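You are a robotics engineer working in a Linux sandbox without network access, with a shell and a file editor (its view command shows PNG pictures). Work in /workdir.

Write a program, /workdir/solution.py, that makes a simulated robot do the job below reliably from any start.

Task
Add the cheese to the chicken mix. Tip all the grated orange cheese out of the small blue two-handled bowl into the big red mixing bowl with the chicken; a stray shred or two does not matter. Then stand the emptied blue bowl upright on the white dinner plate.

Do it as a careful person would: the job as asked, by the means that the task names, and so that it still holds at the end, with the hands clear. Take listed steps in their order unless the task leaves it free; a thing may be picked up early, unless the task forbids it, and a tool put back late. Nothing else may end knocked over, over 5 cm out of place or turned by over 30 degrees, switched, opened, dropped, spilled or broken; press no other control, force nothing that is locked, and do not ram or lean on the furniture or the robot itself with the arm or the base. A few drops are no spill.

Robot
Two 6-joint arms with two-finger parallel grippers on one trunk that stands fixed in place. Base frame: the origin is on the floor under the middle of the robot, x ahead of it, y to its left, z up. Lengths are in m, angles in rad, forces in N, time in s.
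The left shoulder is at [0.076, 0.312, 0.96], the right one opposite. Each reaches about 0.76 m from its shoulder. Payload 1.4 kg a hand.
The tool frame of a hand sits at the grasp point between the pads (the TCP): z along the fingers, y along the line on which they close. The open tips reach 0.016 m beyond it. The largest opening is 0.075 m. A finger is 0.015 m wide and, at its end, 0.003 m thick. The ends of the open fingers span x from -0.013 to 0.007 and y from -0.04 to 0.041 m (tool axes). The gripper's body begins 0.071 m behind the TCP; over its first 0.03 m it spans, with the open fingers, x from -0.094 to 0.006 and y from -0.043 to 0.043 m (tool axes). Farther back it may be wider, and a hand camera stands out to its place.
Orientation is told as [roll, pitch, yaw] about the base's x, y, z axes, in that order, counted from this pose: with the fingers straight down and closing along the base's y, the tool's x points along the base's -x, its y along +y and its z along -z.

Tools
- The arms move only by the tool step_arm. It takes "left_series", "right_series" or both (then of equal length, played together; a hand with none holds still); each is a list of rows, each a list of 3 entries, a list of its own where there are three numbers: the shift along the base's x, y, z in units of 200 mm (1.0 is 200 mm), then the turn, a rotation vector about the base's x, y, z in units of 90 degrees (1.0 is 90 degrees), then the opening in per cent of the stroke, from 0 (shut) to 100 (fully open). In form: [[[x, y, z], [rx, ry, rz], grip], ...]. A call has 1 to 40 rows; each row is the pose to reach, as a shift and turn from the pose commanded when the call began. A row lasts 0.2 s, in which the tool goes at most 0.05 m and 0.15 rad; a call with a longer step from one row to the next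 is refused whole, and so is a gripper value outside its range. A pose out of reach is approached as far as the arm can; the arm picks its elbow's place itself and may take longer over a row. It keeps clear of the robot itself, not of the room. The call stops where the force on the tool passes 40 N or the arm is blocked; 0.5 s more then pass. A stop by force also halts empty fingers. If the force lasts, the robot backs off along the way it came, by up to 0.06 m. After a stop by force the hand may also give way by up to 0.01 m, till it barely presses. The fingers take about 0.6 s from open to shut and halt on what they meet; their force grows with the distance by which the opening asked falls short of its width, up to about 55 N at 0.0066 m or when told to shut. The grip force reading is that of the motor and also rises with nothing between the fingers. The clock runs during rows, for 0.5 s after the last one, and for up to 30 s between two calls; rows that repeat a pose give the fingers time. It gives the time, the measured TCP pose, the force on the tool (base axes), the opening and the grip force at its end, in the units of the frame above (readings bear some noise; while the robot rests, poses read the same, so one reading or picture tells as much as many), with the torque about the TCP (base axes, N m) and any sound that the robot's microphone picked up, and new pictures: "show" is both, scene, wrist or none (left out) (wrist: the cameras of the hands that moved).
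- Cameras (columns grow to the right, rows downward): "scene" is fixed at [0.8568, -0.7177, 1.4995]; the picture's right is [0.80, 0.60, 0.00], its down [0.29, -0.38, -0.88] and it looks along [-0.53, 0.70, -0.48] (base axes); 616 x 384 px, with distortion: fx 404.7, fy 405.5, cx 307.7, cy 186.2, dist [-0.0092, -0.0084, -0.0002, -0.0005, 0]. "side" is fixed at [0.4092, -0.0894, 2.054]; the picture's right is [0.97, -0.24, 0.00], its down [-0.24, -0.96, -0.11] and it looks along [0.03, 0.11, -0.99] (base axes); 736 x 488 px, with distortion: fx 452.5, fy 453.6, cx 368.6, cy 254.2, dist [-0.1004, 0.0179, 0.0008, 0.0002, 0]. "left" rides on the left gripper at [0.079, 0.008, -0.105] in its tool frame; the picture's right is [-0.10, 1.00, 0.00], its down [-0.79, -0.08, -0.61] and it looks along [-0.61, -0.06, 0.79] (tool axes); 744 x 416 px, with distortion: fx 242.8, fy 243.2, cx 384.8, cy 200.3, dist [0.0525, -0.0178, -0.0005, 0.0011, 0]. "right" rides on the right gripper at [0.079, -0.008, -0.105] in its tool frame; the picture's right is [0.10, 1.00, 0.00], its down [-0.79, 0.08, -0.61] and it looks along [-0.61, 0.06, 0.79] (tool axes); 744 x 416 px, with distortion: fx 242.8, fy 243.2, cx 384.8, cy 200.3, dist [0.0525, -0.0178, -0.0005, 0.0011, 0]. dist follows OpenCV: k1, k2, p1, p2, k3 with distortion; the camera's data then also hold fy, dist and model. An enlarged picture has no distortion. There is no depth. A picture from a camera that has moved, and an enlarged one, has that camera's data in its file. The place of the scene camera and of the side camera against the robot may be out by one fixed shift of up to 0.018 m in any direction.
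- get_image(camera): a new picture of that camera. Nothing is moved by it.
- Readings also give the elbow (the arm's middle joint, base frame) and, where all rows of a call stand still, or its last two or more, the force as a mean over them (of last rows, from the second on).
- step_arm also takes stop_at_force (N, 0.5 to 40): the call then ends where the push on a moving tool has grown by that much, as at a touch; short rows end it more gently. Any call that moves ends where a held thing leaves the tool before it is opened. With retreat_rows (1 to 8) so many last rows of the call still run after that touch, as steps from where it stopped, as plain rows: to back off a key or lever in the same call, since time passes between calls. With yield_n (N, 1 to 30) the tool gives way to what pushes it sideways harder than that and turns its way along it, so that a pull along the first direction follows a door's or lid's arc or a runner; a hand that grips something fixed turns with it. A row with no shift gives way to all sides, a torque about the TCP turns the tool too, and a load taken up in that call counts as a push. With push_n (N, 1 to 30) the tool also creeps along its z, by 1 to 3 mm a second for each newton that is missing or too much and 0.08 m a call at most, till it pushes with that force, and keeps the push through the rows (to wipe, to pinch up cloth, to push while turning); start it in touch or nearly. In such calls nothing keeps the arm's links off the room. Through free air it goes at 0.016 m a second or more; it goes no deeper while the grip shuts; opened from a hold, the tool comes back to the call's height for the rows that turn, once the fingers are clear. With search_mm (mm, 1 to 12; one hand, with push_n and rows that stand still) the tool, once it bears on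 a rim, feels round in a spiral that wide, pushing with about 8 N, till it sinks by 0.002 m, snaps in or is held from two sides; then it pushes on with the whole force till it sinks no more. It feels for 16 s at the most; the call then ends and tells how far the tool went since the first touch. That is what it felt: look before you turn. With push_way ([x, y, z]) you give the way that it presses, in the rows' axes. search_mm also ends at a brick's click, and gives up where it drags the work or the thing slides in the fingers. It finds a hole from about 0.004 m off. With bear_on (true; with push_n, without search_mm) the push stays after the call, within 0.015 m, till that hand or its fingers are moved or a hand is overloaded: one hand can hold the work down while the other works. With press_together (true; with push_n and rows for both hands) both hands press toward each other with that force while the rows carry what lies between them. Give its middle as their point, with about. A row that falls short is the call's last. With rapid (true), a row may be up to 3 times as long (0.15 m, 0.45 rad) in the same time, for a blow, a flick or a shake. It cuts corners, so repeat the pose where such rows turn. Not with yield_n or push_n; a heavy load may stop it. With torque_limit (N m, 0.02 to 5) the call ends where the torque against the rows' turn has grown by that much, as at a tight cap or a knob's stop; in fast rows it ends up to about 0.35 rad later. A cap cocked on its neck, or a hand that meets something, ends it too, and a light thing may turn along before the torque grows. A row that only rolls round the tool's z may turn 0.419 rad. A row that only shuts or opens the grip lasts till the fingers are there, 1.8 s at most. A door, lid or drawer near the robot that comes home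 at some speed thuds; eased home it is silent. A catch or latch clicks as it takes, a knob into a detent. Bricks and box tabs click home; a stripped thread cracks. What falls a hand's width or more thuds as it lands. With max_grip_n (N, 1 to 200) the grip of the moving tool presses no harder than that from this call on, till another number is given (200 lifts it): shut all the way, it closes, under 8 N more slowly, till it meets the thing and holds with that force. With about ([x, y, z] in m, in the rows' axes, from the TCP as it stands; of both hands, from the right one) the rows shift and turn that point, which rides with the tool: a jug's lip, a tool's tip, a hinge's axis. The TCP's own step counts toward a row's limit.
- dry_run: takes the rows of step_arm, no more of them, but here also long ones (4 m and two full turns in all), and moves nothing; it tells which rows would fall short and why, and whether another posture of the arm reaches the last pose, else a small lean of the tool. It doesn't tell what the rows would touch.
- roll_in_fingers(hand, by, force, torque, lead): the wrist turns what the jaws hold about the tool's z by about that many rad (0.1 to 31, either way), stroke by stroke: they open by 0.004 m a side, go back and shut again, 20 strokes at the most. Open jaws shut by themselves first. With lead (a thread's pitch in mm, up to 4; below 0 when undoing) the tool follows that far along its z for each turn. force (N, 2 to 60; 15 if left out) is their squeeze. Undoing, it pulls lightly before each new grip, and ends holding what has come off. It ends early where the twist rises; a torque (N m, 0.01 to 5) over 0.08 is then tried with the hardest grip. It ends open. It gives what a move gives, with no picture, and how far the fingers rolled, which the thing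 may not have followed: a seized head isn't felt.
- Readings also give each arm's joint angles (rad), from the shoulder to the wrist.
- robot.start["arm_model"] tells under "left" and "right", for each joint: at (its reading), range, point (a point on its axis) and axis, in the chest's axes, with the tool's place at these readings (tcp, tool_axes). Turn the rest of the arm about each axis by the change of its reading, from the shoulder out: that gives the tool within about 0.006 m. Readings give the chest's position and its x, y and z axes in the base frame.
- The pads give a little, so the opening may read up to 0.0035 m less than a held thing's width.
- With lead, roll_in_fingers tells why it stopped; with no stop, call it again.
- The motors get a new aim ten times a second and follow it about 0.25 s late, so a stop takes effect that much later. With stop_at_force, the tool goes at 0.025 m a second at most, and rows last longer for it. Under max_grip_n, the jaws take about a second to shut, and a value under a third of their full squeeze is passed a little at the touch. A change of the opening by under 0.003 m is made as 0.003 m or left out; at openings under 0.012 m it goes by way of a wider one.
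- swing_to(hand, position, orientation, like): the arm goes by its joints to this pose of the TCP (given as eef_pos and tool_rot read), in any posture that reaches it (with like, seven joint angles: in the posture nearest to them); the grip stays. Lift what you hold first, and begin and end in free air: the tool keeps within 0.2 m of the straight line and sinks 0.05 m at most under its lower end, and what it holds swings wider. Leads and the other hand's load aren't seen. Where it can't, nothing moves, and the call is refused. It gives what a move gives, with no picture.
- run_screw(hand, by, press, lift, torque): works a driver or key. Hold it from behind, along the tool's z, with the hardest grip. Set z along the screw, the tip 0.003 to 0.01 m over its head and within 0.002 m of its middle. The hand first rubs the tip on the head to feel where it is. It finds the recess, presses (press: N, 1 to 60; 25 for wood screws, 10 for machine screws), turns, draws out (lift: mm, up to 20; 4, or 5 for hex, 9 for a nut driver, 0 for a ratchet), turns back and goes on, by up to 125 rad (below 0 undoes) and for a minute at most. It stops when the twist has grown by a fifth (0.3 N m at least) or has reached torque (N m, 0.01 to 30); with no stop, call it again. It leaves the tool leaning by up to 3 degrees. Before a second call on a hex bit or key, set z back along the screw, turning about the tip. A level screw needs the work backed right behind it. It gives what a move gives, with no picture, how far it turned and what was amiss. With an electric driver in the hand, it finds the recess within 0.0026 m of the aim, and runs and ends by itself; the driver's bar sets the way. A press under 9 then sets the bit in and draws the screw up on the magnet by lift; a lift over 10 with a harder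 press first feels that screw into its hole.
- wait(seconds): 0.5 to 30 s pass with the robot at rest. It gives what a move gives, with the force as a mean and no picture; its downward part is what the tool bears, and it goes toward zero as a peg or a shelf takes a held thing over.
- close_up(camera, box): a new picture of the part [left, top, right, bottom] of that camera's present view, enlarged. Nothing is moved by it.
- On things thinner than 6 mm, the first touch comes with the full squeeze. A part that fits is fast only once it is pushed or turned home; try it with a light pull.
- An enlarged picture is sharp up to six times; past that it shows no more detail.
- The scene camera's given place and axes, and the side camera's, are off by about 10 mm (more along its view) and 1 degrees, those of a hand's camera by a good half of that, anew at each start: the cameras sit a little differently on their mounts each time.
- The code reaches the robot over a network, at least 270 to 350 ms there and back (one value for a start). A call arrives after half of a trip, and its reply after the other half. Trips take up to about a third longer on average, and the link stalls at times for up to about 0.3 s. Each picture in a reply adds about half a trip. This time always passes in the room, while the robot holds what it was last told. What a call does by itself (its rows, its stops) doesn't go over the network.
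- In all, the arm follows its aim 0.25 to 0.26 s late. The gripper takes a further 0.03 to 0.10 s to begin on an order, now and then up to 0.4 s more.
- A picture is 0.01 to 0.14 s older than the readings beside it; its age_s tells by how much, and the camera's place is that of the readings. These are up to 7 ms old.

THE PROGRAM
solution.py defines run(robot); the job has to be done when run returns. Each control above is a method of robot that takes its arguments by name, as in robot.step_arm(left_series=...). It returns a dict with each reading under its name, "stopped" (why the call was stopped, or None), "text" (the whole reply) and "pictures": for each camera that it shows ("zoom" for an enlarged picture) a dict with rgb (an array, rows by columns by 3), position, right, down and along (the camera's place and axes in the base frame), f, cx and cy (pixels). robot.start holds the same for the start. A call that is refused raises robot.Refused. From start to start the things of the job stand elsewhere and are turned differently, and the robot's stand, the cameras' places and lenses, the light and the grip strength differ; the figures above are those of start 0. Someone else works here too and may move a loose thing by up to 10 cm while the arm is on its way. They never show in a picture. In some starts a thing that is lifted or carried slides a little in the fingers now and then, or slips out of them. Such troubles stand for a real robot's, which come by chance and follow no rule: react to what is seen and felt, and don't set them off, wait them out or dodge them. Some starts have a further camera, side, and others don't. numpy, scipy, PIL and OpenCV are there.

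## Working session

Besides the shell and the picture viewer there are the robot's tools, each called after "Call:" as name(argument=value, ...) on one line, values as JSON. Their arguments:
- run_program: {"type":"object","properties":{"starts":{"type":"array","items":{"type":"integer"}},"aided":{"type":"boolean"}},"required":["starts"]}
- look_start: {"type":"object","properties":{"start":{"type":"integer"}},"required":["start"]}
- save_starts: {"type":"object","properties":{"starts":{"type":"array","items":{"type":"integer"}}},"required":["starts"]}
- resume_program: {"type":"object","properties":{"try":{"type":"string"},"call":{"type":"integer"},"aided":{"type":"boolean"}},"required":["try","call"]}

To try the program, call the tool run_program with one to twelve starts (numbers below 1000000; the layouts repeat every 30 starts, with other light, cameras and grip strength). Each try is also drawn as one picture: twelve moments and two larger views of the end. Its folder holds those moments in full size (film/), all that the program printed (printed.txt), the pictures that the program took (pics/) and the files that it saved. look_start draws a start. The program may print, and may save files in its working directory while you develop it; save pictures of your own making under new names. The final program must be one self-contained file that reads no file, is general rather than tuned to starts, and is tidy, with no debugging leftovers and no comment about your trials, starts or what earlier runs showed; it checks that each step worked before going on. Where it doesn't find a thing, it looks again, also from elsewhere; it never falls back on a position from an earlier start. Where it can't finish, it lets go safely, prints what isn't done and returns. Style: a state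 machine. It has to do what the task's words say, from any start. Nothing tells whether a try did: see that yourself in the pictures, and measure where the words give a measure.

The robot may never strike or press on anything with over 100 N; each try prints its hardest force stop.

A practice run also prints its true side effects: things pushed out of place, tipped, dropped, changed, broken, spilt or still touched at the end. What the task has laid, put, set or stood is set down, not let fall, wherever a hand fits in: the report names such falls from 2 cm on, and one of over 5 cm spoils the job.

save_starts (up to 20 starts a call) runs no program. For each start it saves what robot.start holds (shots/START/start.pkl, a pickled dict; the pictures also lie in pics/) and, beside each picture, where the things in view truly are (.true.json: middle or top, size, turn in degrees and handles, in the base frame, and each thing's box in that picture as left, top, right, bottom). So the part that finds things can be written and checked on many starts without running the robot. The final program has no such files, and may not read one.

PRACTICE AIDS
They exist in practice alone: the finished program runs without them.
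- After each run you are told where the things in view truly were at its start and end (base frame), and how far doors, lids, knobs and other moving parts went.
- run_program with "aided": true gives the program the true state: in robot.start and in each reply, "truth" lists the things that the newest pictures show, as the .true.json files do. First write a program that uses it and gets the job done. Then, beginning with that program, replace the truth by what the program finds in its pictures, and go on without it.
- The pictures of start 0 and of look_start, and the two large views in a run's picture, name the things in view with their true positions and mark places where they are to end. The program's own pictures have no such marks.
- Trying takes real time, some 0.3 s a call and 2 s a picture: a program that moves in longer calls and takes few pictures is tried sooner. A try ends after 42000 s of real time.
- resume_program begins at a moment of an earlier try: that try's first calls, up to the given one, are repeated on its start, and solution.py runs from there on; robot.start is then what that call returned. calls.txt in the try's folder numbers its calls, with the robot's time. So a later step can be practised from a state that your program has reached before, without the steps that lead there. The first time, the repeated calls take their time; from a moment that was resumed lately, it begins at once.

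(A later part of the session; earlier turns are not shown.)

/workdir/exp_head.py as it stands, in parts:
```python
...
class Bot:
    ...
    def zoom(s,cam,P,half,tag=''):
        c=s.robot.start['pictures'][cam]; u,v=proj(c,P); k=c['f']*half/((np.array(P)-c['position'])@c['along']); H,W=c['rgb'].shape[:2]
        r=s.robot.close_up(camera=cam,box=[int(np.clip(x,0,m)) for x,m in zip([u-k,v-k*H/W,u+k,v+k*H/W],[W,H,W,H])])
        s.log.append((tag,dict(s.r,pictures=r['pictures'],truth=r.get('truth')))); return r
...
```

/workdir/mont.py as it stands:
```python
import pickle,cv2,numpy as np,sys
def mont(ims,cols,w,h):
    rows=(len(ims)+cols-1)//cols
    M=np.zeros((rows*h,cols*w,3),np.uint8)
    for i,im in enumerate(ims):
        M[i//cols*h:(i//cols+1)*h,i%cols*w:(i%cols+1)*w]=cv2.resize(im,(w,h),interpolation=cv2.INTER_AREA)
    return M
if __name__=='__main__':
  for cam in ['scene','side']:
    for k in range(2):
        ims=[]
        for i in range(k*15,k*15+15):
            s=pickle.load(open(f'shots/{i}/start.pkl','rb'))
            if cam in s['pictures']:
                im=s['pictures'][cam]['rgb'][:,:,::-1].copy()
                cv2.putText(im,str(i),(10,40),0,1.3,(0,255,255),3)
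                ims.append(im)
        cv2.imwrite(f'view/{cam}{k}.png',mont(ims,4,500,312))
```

View /workdir/view/ends0.png

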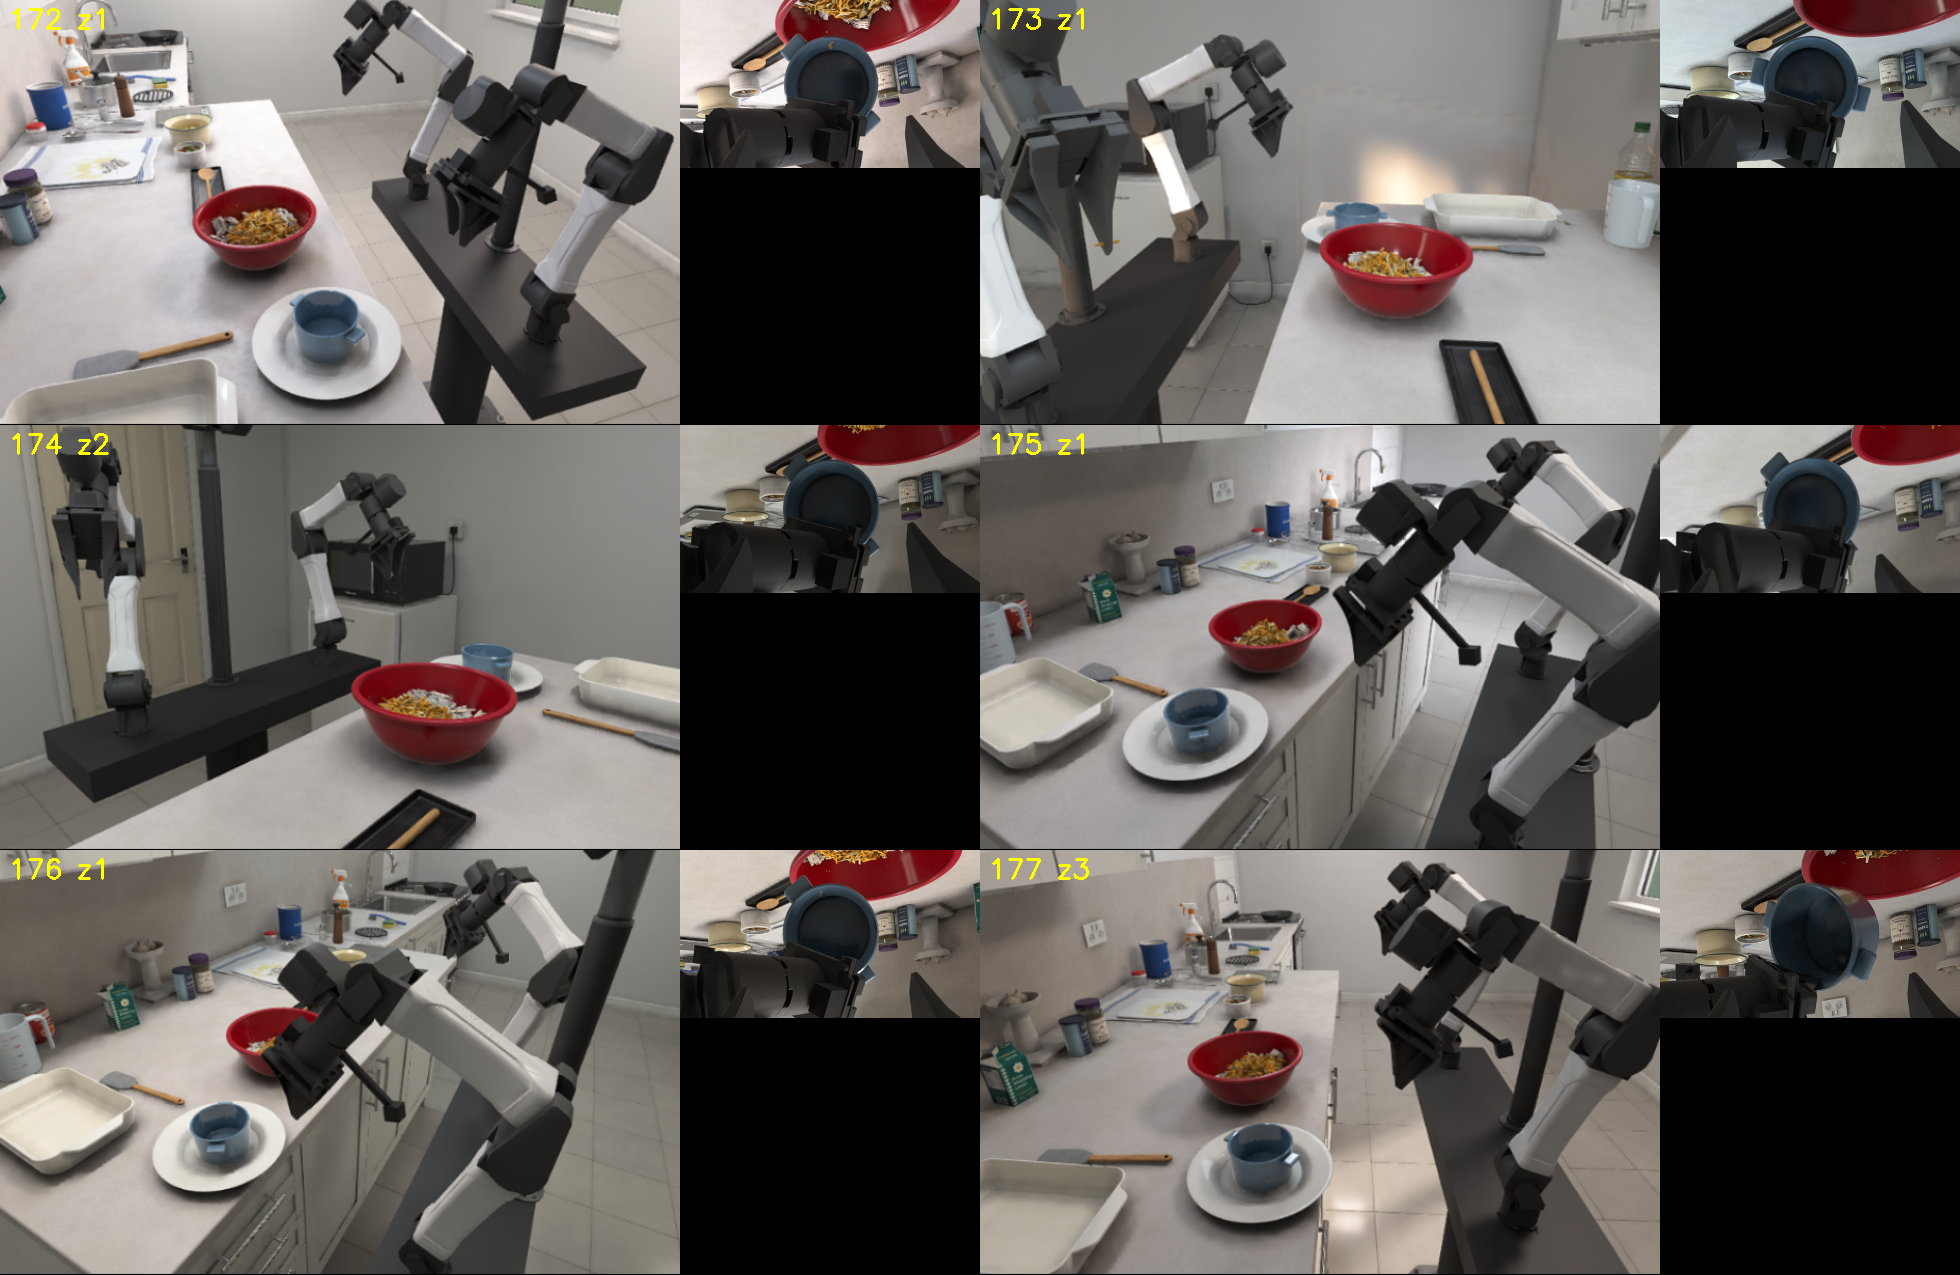

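View /workdir/view/ends1.png

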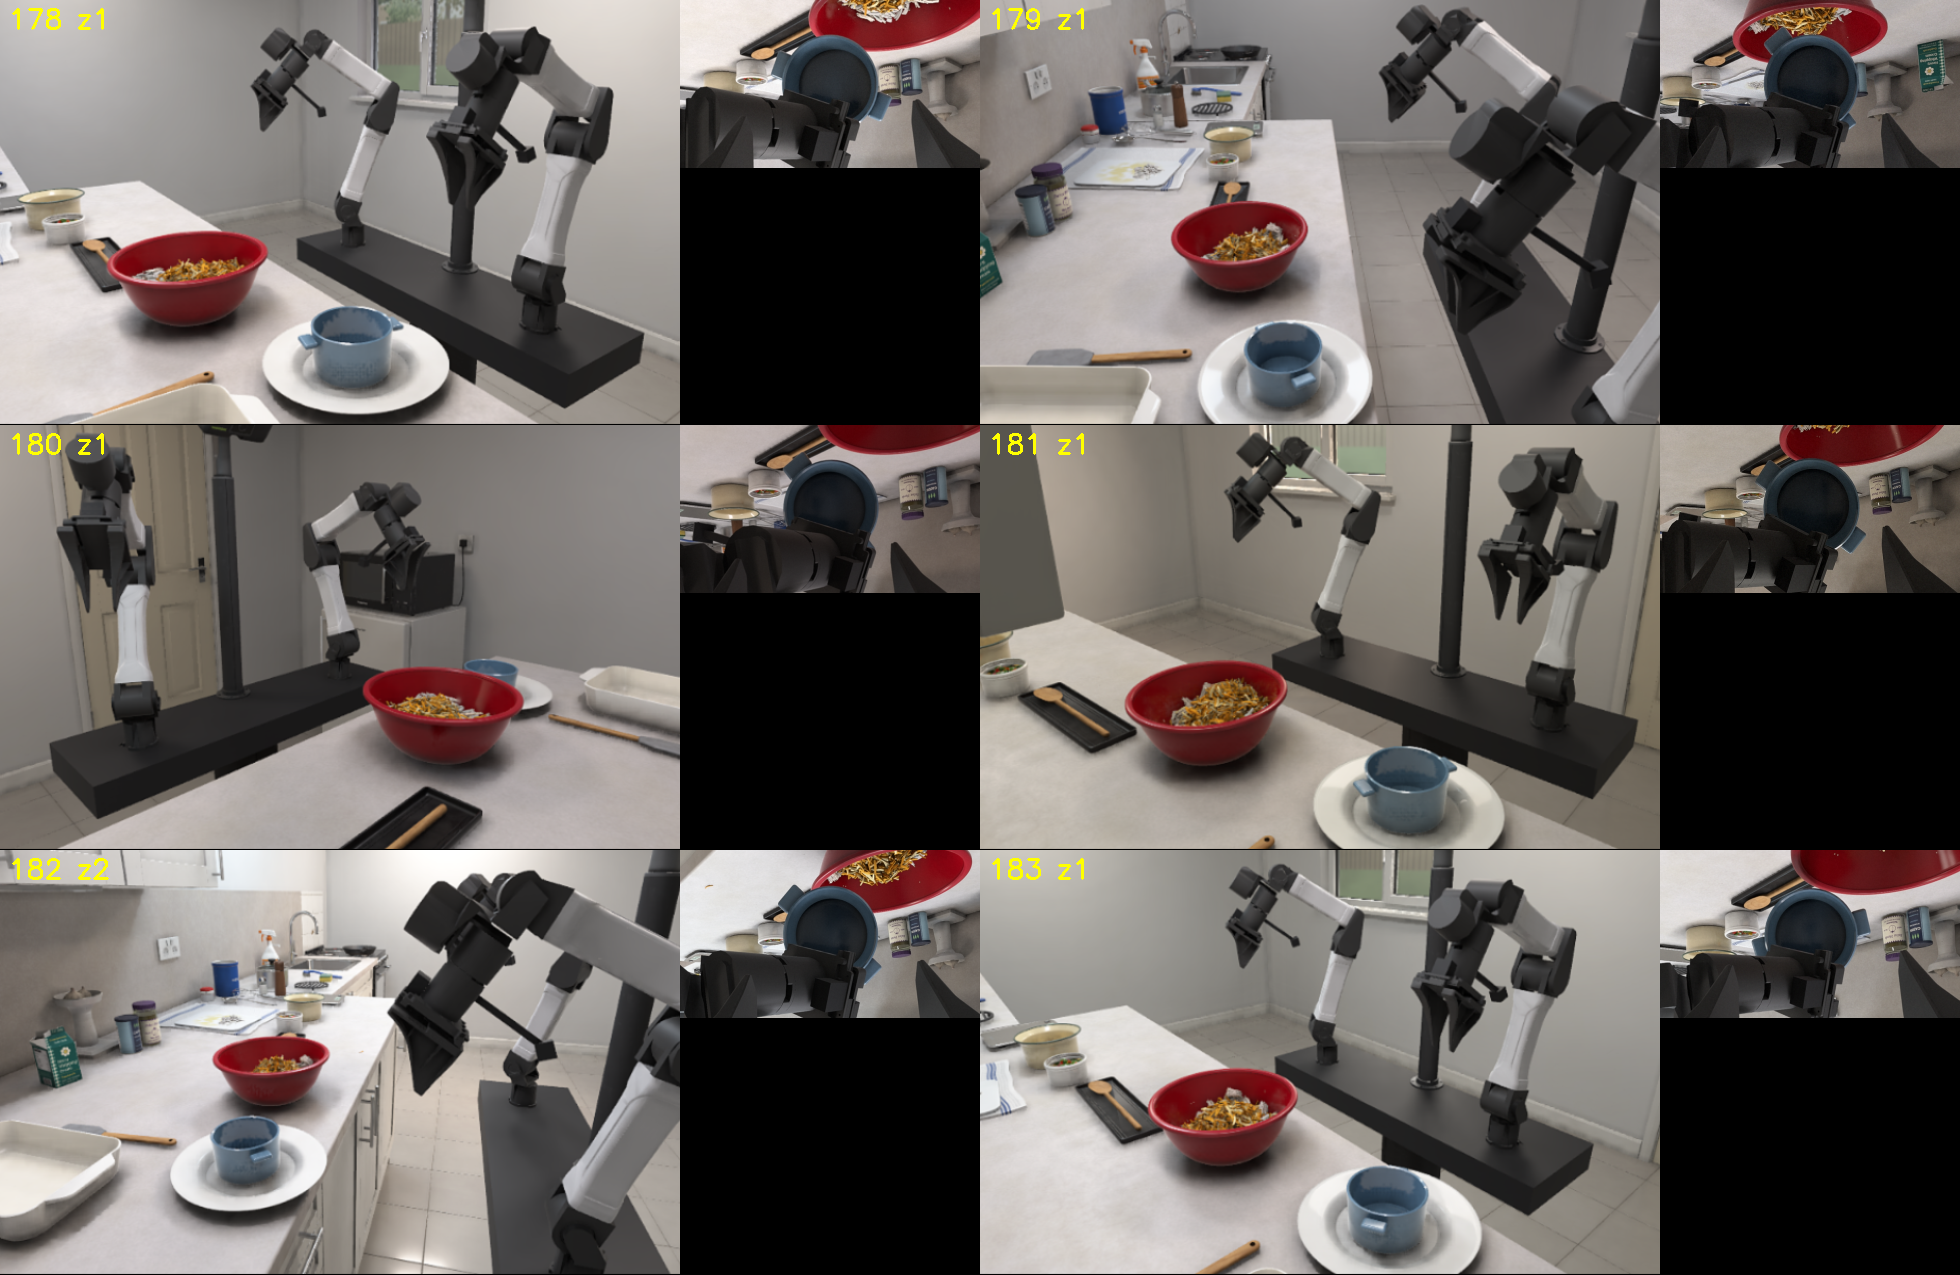

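View /workdir/runs/040_start177/film.png

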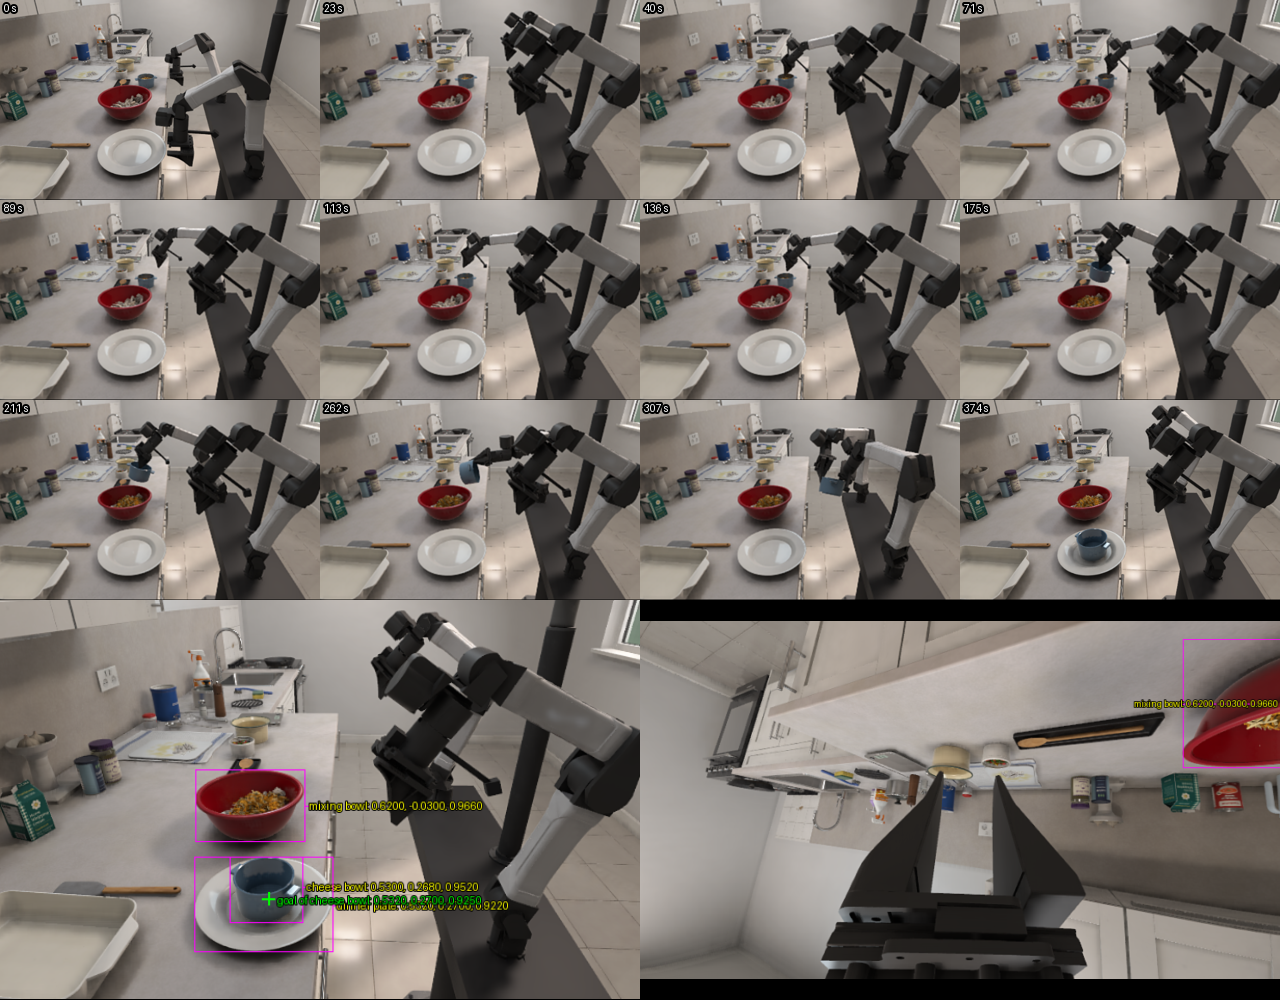

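View /workdir/runs/040_start174/film.png

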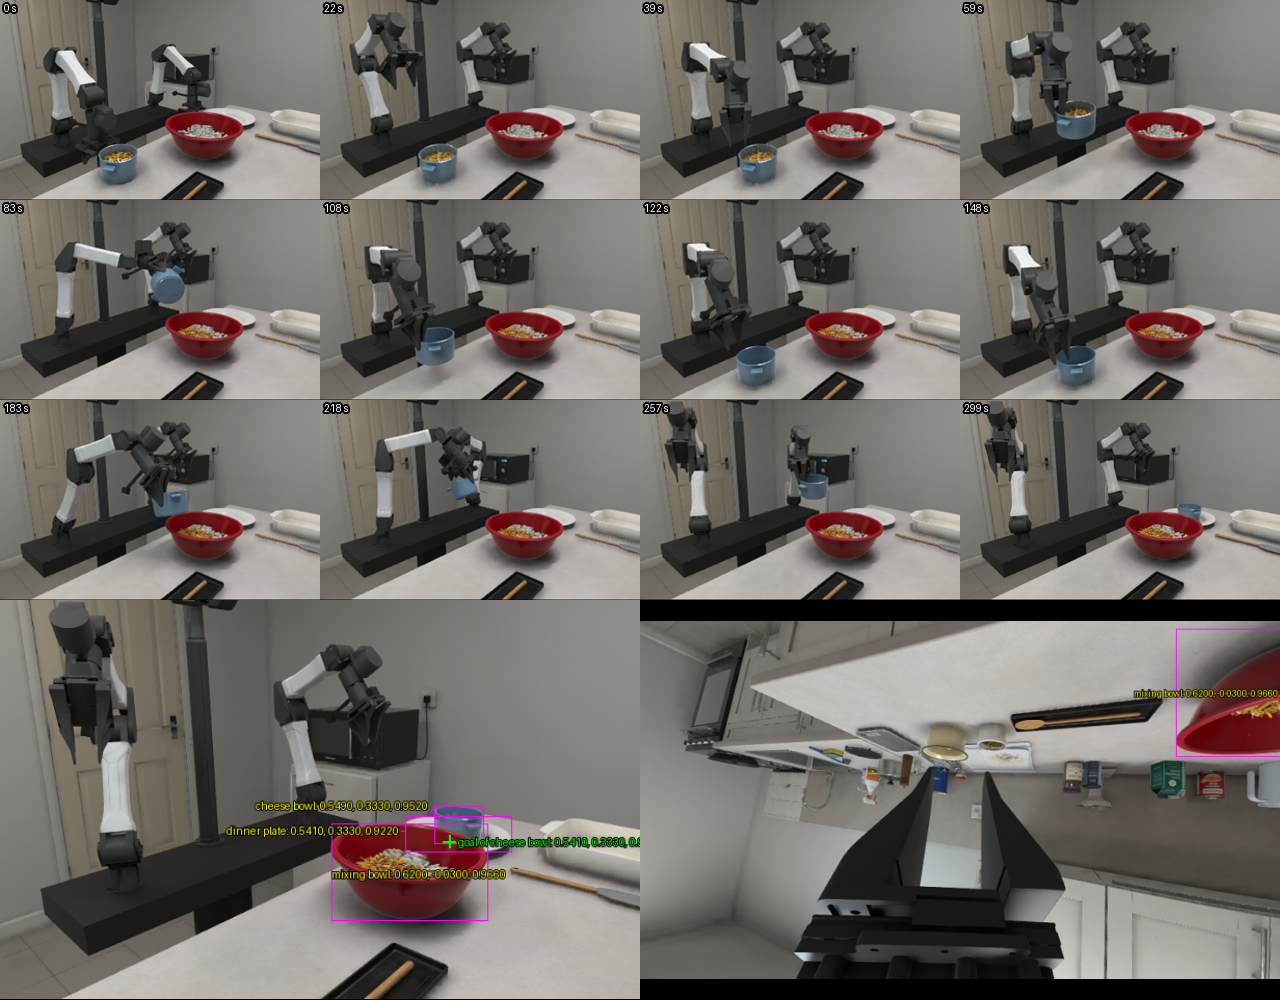

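Call:
run_program(starts=[184,185,186,187,188,189,190,191,192,193,194,195])

```text
start 184: the program ran to its end; ended at 207 s after 85 calls; force stops 0; side effects: none; picture: runs/041_start184/film.png
truly, at the start (base frame, m): cheese bowl middle [0.523, -0.341, 0.946], turned -168.0 degrees; mixing bowl middle [0.67, 0.02, 0.966], turned -90.0 degrees; dinner plate middle [0.588, 0.344, 0.922], turned -9.0 degrees; top worktop unit drawer middle [0.708, 0.42, 0.78], slid to 0.0 (shut 0.0, open 0.475)
truly, at the end (base frame, m): cheese bowl middle [0.591, 0.342, 0.952], turned 32.0 degrees; mixing bowl middle [0.67, 0.02, 0.966], turned -90.0 degrees; dinner plate middle [0.588, 0.344, 0.922], turned -9.0 degrees
truly, parts that move: top worktop unit drawer slides from 0 (shut) to 475 (open) mm: 0 at the start, 0 to 0 on the way, 0 at the end; right pan cupboard door turns from 0 (shut) to 108 (open) degrees: 0 at the start, 0 to 0 on the way, 0 at the end; second worktop unit drawer slides from 0 (shut) to 475 (open) mm: 0 at the start, 0 to 0 on the way, 0 at the end

start 185: the program ran to its end; ended at 201 s after 85 calls; force stops 0; side effects: none; picture: runs/041_start185/film.png
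truly, at the start (base frame, m): cheese bowl middle [0.543, -0.324, 0.946], turned -170.0 degrees; mixing bowl middle [0.57, -0.03, 0.966], turned -90.0 degrees; dinner plate middle [0.491, 0.279, 0.922], turned -169.0 degrees; spoon rest middle [0.687, -0.335, 0.917], turned -89.0 degrees; wooden spoon middle [0.687, -0.345, 0.922], turned -89.0 degrees; right pan cupboard door middle [0.409, -0.503, 0.511], turned to 0.0 degrees (shut 0.0, open 108.0); left pan cupboard door middle [0.409, -0.077, 0.511], turned to 0.0 degrees (shut 0.0, open 108.0)
truly, at the end (base frame, m): cheese bowl middle [0.491, 0.279, 0.952], turned 49.0 degrees; mixing bowl middle [0.57, -0.03, 0.966], turned -90.0 degrees; dinner plate middle [0.491, 0.279, 0.922], turned -169.0 degrees
truly, parts that move: right pan cupboard door turns from 0 (shut) to 108 (open) degrees: 0 at the start, 0 to 0 on the way, 0 at the end; left pan cupboard door turns from 0 (shut) to 108 (open) degrees: 0 at the start, 0 to 0 on the way, 0 at the end; top worktop unit drawer slides from 0 (shut) to 475 (open) mm: 0 at the start, 0 to 0 on the way, 0 at the end; second worktop unit drawer slides from 0 (shut) to 475 (open) mm: 0 at the start, 0 to 0 on the way, 0 at the end

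start 186: the program ran to its end; ended at 190 s after 78 calls; force stops 0; side effects: none; picture: runs/041_start186/film.png
truly, at the start (base frame, m): cheese bowl middle [0.544, -0.261, 0.946], turned -82.0 degrees; mixing bowl middle [0.67, 0.02, 0.966], turned -90.0 degrees; dinner plate middle [0.591, 0.391, 0.922], turned -176.0 degrees; top worktop unit drawer middle [0.708, 0.42, 0.78], slid to 0.0 (shut 0.0, open 0.475)
truly, at the end (base frame, m): cheese bowl middle [0.59, 0.393, 0.952], turned 98.0 degrees; mixing bowl middle [0.67, 0.02, 0.966], turned -90.0 degrees; dinner plate middle [0.591, 0.391, 0.922], turned -175.0 degrees
truly, parts that move: top worktop unit drawer slides from 0 (shut) to 475 (open) mm: 0 at the start, 0 to 0 on the way, 0 at the end; second worktop unit drawer slides from 0 (shut) to 475 (open) mm: 0 at the start, 0 to 0 on the way, 0 at the end

start 187: the program ran to its end; ended at 288 s after 129 calls; force stops 0; side effects: none; picture: runs/041_start187/film.png
truly, at the start (base frame, m): cheese bowl middle [0.577, -0.277, 0.946], turned -22.0 degrees; mixing bowl middle [0.67, 0.02, 0.966], turned -90.0 degrees; dinner plate middle [0.62, 0.32, 0.922], turned -90.0 degrees; spoon rest middle [0.787, -0.285, 0.917], turned -89.0 degrees; wooden spoon middle [0.787, -0.295, 0.922], turned -89.0 degrees; right pan cupboard door middle [0.509, -0.453, 0.511], turned to 0.0 degrees (shut 0.0, open 108.0); top worktop unit drawer middle [0.708, 0.42, 0.78], slid to 0.0 (shut 0.0, open 0.475)
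truly, at the end (base frame, m): cheese bowl middle [0.619, 0.32, 0.952], turned 75.0 degrees; mixing bowl middle [0.67, 0.02, 0.966], turned -90.0 degrees; dinner plate middle [0.62, 0.32, 0.922], turned -90.0 degrees
truly, parts that move: right pan cupboard door turns from 0 (shut) to 108 (open) degrees: 0 at the start, 0 to 0 on the way, 0 at the end; top worktop unit drawer slides from 0 (shut) to 475 (open) mm: 0 at the start, 0 to 0 on the way, 0 at the end; second worktop unit drawer slides from 0 (shut) to 475 (open) mm: 0 at the start, 0 to 0 on the way, 0 at the end
pick: stopped in row 10 (right hand): the held thing left the tool; the commanded pose is now the measured one
pick: stopped in row 21 (right hand): the held thing left the tool; the commanded pose is now the measured one

start 188: the program ran to its end; ended at 209 s after 87 calls; force stops 0; side effects: none; picture: runs/041_start188/film.png
truly, at the start (base frame, m): cheese bowl middle [0.609, -0.36, 0.946], turned -71.0 degrees; mixing bowl middle [0.72, -0.03, 0.966], turned -90.0 degrees; dinner plate middle [0.67, 0.27, 0.922], turned -90.0 degrees; top worktop unit drawer middle [0.758, 0.37, 0.78], slid to 0.0 (shut 0.0, open 0.475); second worktop unit drawer middle [0.758, 0.37, 0.636], slid to 0.0 (shut 0.0, open 0.475); right pan cupboard door middle [0.559, -0.503, 0.511], turned to 0.0 degrees (shut 0.0, open 108.0)
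truly, at the end (base frame, m): cheese bowl middle [0.669, 0.269, 0.952], turned 91.0 degrees; mixing bowl middle [0.72, -0.03, 0.966], turned -90.0 degrees; dinner plate middle [0.67, 0.27, 0.922], turned -90.0 degrees
truly, parts that move: top worktop unit drawer slides from 0 (shut) to 475 (open) mm: 0 at the start, 0 to 0 on the way, 0 at the end; second worktop unit drawer slides from 0 (shut) to 475 (open) mm: 0 at the start, 0 to 0 on the way, 0 at the end; right pan cupboard door turns from 0 (shut) to 108 (open) degrees: 0 at the start, 0 to 0 on the way, 0 at the end

start 189: the program ran to its end; ended at 200 s after 86 calls; force stops 0; side effects: none; picture: runs/041_start189/film.png
truly, at the start (base frame, m): cheese bowl middle [0.519, -0.322, 0.946], turned -67.0 degrees; mixing bowl middle [0.57, 0.02, 0.966], turned -90.0 degrees; dinner plate middle [0.479, 0.384, 0.922], turned -93.0 degrees; spoon rest middle [0.687, -0.285, 0.917], turned -89.0 degrees; wooden spoon middle [0.687, -0.295, 0.922], turned -89.0 degrees; right pan cupboard door middle [0.409, -0.453, 0.511], turned to 0.0 degrees (shut 0.0, open 108.0)
truly, at the end (base frame, m): cheese bowl middle [0.481, 0.381, 0.952], turned 113.0 degrees; mixing bowl middle [0.57, 0.02, 0.966], turned -90.0 degrees; dinner plate middle [0.479, 0.384, 0.922], turned -93.0 degrees
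truly, parts that move: right pan cupboard door turns from 0 (shut) to 108 (open) degrees: 0 at the start, 0 to 0 on the way, 0 at the end; top worktop unit drawer slides from 0 (shut) to 475 (open) mm: 0 at the start, 0 to 0 on the way, 0 at the end; second worktop unit drawer slides from 0 (shut) to 475 (open) mm: 0 at the start, 0 to 0 on the way, 0 at the end

start 190: the program ran to its end; ended at 193 s after 83 calls; force stops 0; side effects: none; picture: runs/041_start190/film.png
truly, at the start (base frame, m): cheese bowl middle [0.576, -0.469, 0.946], turned 31.0 degrees; mixing bowl middle [0.612, -0.044, 0.966], turned -171.0 degrees; dinner plate middle [0.578, 0.261, 0.922], turned 1.0 degrees; top worktop unit drawer middle [0.708, 0.32, 0.78], slid to 0.0 (shut 0.0, open 0.475); right pan cupboard door middle [0.509, -0.553, 0.511], turned to 0.0 degrees (shut 0.0, open 108.0)
truly, at the end (base frame, m): cheese bowl middle [0.577, 0.26, 0.952], turned -132.0 degrees; mixing bowl middle [0.612, -0.044, 0.966], turned -171.0 degrees; dinner plate middle [0.578, 0.261, 0.922], turned 1.0 degrees
truly, parts that move: top worktop unit drawer slides from 0 (shut) to 475 (open) mm: 0 at the start, 0 to 0 on the way, 0 at the end; right pan cupboard door turns from 0 (shut) to 108 (open) degrees: 0 at the start, 0 to 0 on the way, 0 at the end; second worktop unit drawer slides from 0 (shut) to 475 (open) mm: 0 at the start, 0 to 0 on the way, 0 at the end

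start 191: the program ran to its end; ended at 223 s after 93 calls; force stops 0; side effects: none; picture: runs/041_start191/film.png
truly, at the start (base frame, m): cheese bowl middle [0.432, -0.276, 0.946], turned -163.0 degrees; mixing bowl middle [0.52, -0.03, 0.966], turned -90.0 degrees; dinner plate middle [0.448, 0.289, 0.922], turned 102.0 degrees; top worktop unit drawer middle [0.558, 0.37, 0.78], slid to 0.0 (shut 0.0, open 0.475); wooden spoon middle [0.637, -0.345, 0.922], turned -89.0 degrees; spoon rest middle [0.637, -0.335, 0.917], turned -89.0 degrees
truly, at the end (base frame, m): cheese bowl middle [0.452, 0.287, 0.952], turned 49.0 degrees; mixing bowl middle [0.52, -0.03, 0.966], turned -90.0 degrees; dinner plate middle [0.448, 0.289, 0.922], turned 102.0 degrees
truly, parts that move: top worktop unit drawer slides from 0 (shut) to 475 (open) mm: 0 at the start, 0 to 0 on the way, 0 at the end; second worktop unit drawer slides from 0 (shut) to 475 (open) mm: 0 at the start, 0 to 0 on the way, 0 at the end

start 192: the program ran to its end; ended at 302 s after 132 calls; force stops 0; side effects: none; picture: runs/041_start192/film.png
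truly, at the start (base frame, m): cheese bowl middle [0.534, -0.259, 0.946], turned -23.0 degrees; mixing bowl middle [0.67, 0.02, 0.966], turned -90.0 degrees; dinner plate middle [0.62, 0.32, 0.922], turned -90.0 degrees; top worktop unit drawer middle [0.708, 0.42, 0.78], slid to 0.0 (shut 0.0, open 0.475)
truly, at the end (base frame, m): cheese bowl middle [0.64, 0.31, 0.952], turned 66.0 degrees; mixing bowl middle [0.67, 0.02, 0.966], turned -90.0 degrees; dinner plate middle [0.62, 0.32, 0.922], turned -90.0 degrees
truly, parts that move: top worktop unit drawer slides from 0 (shut) to 475 (open) mm: 0 at the start, 0 to 0 on the way, 0 at the end; second worktop unit drawer slides from 0 (shut) to 475 (open) mm: 0 at the start, 0 to 0 on the way, 0 at the end

start 193: the program ran to its end; ended at 198 s after 83 calls; force stops 0; side effects: none; picture: runs/041_start193/film.png
truly, at the start (base frame, m): cheese bowl middle [0.464, -0.439, 0.946], turned 95.0 degrees; mixing bowl middle [0.57, -0.08, 0.966], turned -90.0 degrees; dinner plate middle [0.52, 0.22, 0.922], turned -90.0 degrees; top worktop unit drawer middle [0.608, 0.32, 0.78], slid to 0.0 (shut 0.0, open 0.475); right pan cupboard door middle [0.409, -0.553, 0.511], turned to 0.0 degrees (shut 0.0, open 108.0); second worktop unit drawer middle [0.608, 0.32, 0.636], slid to 0.0 (shut 0.0, open 0.475); wooden spoon middle [0.687, -0.395, 0.922], turned -89.0 degrees
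truly, at the end (base frame, m): cheese bowl middle [0.513, 0.219, 0.952], turned -84.0 degrees; mixing bowl middle [0.57, -0.08, 0.966], turned -90.0 degrees; dinner plate middle [0.52, 0.22, 0.922], turned -90.0 degrees
truly, parts that move: top worktop unit drawer slides from 0 (shut) to 475 (open) mm: 0 at the start, 0 to 0 on the way, 0 at the end; right pan cupboard door turns from 0 (shut) to 108 (open) degrees: 0 at the start, 0 to 0 on the way, 0 at the end; second worktop unit drawer slides from 0 (shut) to 475 (open) mm: 0 at the start, 0 to 0 on the way, 0 at the end

start 194: the program ran to its end; ended at 197 s after 84 calls; force stops 0; side effects: none; picture: runs/041_start194/film.png
truly, at the start (base frame, m): cheese bowl middle [0.456, -0.45, 0.946], turned -135.0 degrees; mixing bowl middle [0.57, -0.08, 0.966], turned -90.0 degrees; dinner plate middle [0.52, 0.22, 0.922], turned -90.0 degrees; top worktop unit drawer middle [0.608, 0.32, 0.78], slid to 0.0 (shut 0.0, open 0.475); right pan cupboard door middle [0.409, -0.553, 0.511], turned to 0.0 degrees (shut 0.0, open 108.0); second worktop unit drawer middle [0.608, 0.32, 0.636], slid to 0.0 (shut 0.0, open 0.475); wooden spoon middle [0.687, -0.395, 0.922], turned -89.0 degrees
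truly, at the end (base frame, m): cheese bowl middle [0.511, 0.218, 0.952], turned 46.0 degrees; mixing bowl middle [0.57, -0.08, 0.966], turned -90.0 degrees; dinner plate middle [0.52, 0.22, 0.922], turned -90.0 degrees
truly, parts that move: top worktop unit drawer slides from 0 (shut) to 475 (open) mm: 0 at the start, 0 to 0 on the way, 0 at the end; right pan cupboard door turns from 0 (shut) to 108 (open) degrees: 0 at the start, 0 to 0 on the way, 0 at the end; second worktop unit drawer slides from 0 (shut) to 475 (open) mm: 0 at the start, 0 to 0 on the way, 0 at the end

start 195: the program ran to its end; ended at 204 s after 86 calls; force stops 0; side effects: none; picture: runs/041_start195/film.png
truly, at the start (base frame, m): cheese bowl middle [0.605, -0.352, 0.946], turned 7.0 degrees; mixing bowl middle [0.62, -0.03, 0.966], turned -90.0 degrees; dinner plate middle [0.57, 0.27, 0.922], turned -90.0 degrees; top worktop unit drawer middle [0.658, 0.37, 0.78], slid to 0.0 (shut 0.0, open 0.475); spoon rest middle [0.737, -0.335, 0.917], turned -89.0 degrees; second worktop unit drawer middle [0.658, 0.37, 0.636], slid to 0.0 (shut 0.0, open 0.475); wooden spoon middle [0.737, -0.345, 0.922], turned -89.0 degrees
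truly, at the end (base frame, m): cheese bowl middle [0.568, 0.27, 0.952], turned -130.0 degrees; mixing bowl middle [0.62, -0.03, 0.966], turned -90.0 degrees; dinner plate middle [0.57, 0.27, 0.922], turned -90.0 degrees
truly, parts that move: top worktop unit drawer slides from 0 (shut) to 475 (open) mm: 0 at the start, 0 to 0 on the way, 0 at the end; second worktop unit drawer slides from 0 (shut) to 475 (open) mm: 0 at the start, 0 to 0 on the way, 0 at the end
```

```bash
cd /workdir; cmp solution.py sol_040.py && echo unchanged; python - <<'E'
import glob,cv2,numpy as np
from mont import mont
ds=sorted(glob.glob('runs/041*'))
for k in range(2):
    ims=[]
    for d in ds[6*k:6*k+6]:
        e=cv2.imread(sorted(glob.glob(d+'/film/*.png'))[-1]); z=sorted(glob.glob(d+'/pics/*zoom.png'))
        e=cv2.resize(e,(680,425),interpolation=cv2.INTER_AREA); zi=np.zeros((425,300,3),np.uint8)
        a=cv2.imread(z[-1]); zi[:168]=cv2.resize(a,(300,168),interpolation=cv2.INTER_AREA)
        l=cv2.imread(sorted(glob.glob(d+'/pics/*left.png'))[-1]); zi[168:]=cv2.resize(l[50:264,260:510],(300,257),interpolation=cv2.INTER_CUBIC)
        im=np.hstack([e,zi]); cv2.putText(im,d[14:]+' z%d'%len(z),(8,28),0,0.9,(0,255,255),2); ims.append(im)
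    cv2.imwrite(f'view/ends{k}.png',mont(ims,2,980,425))
E
```

```text
unchanged
```

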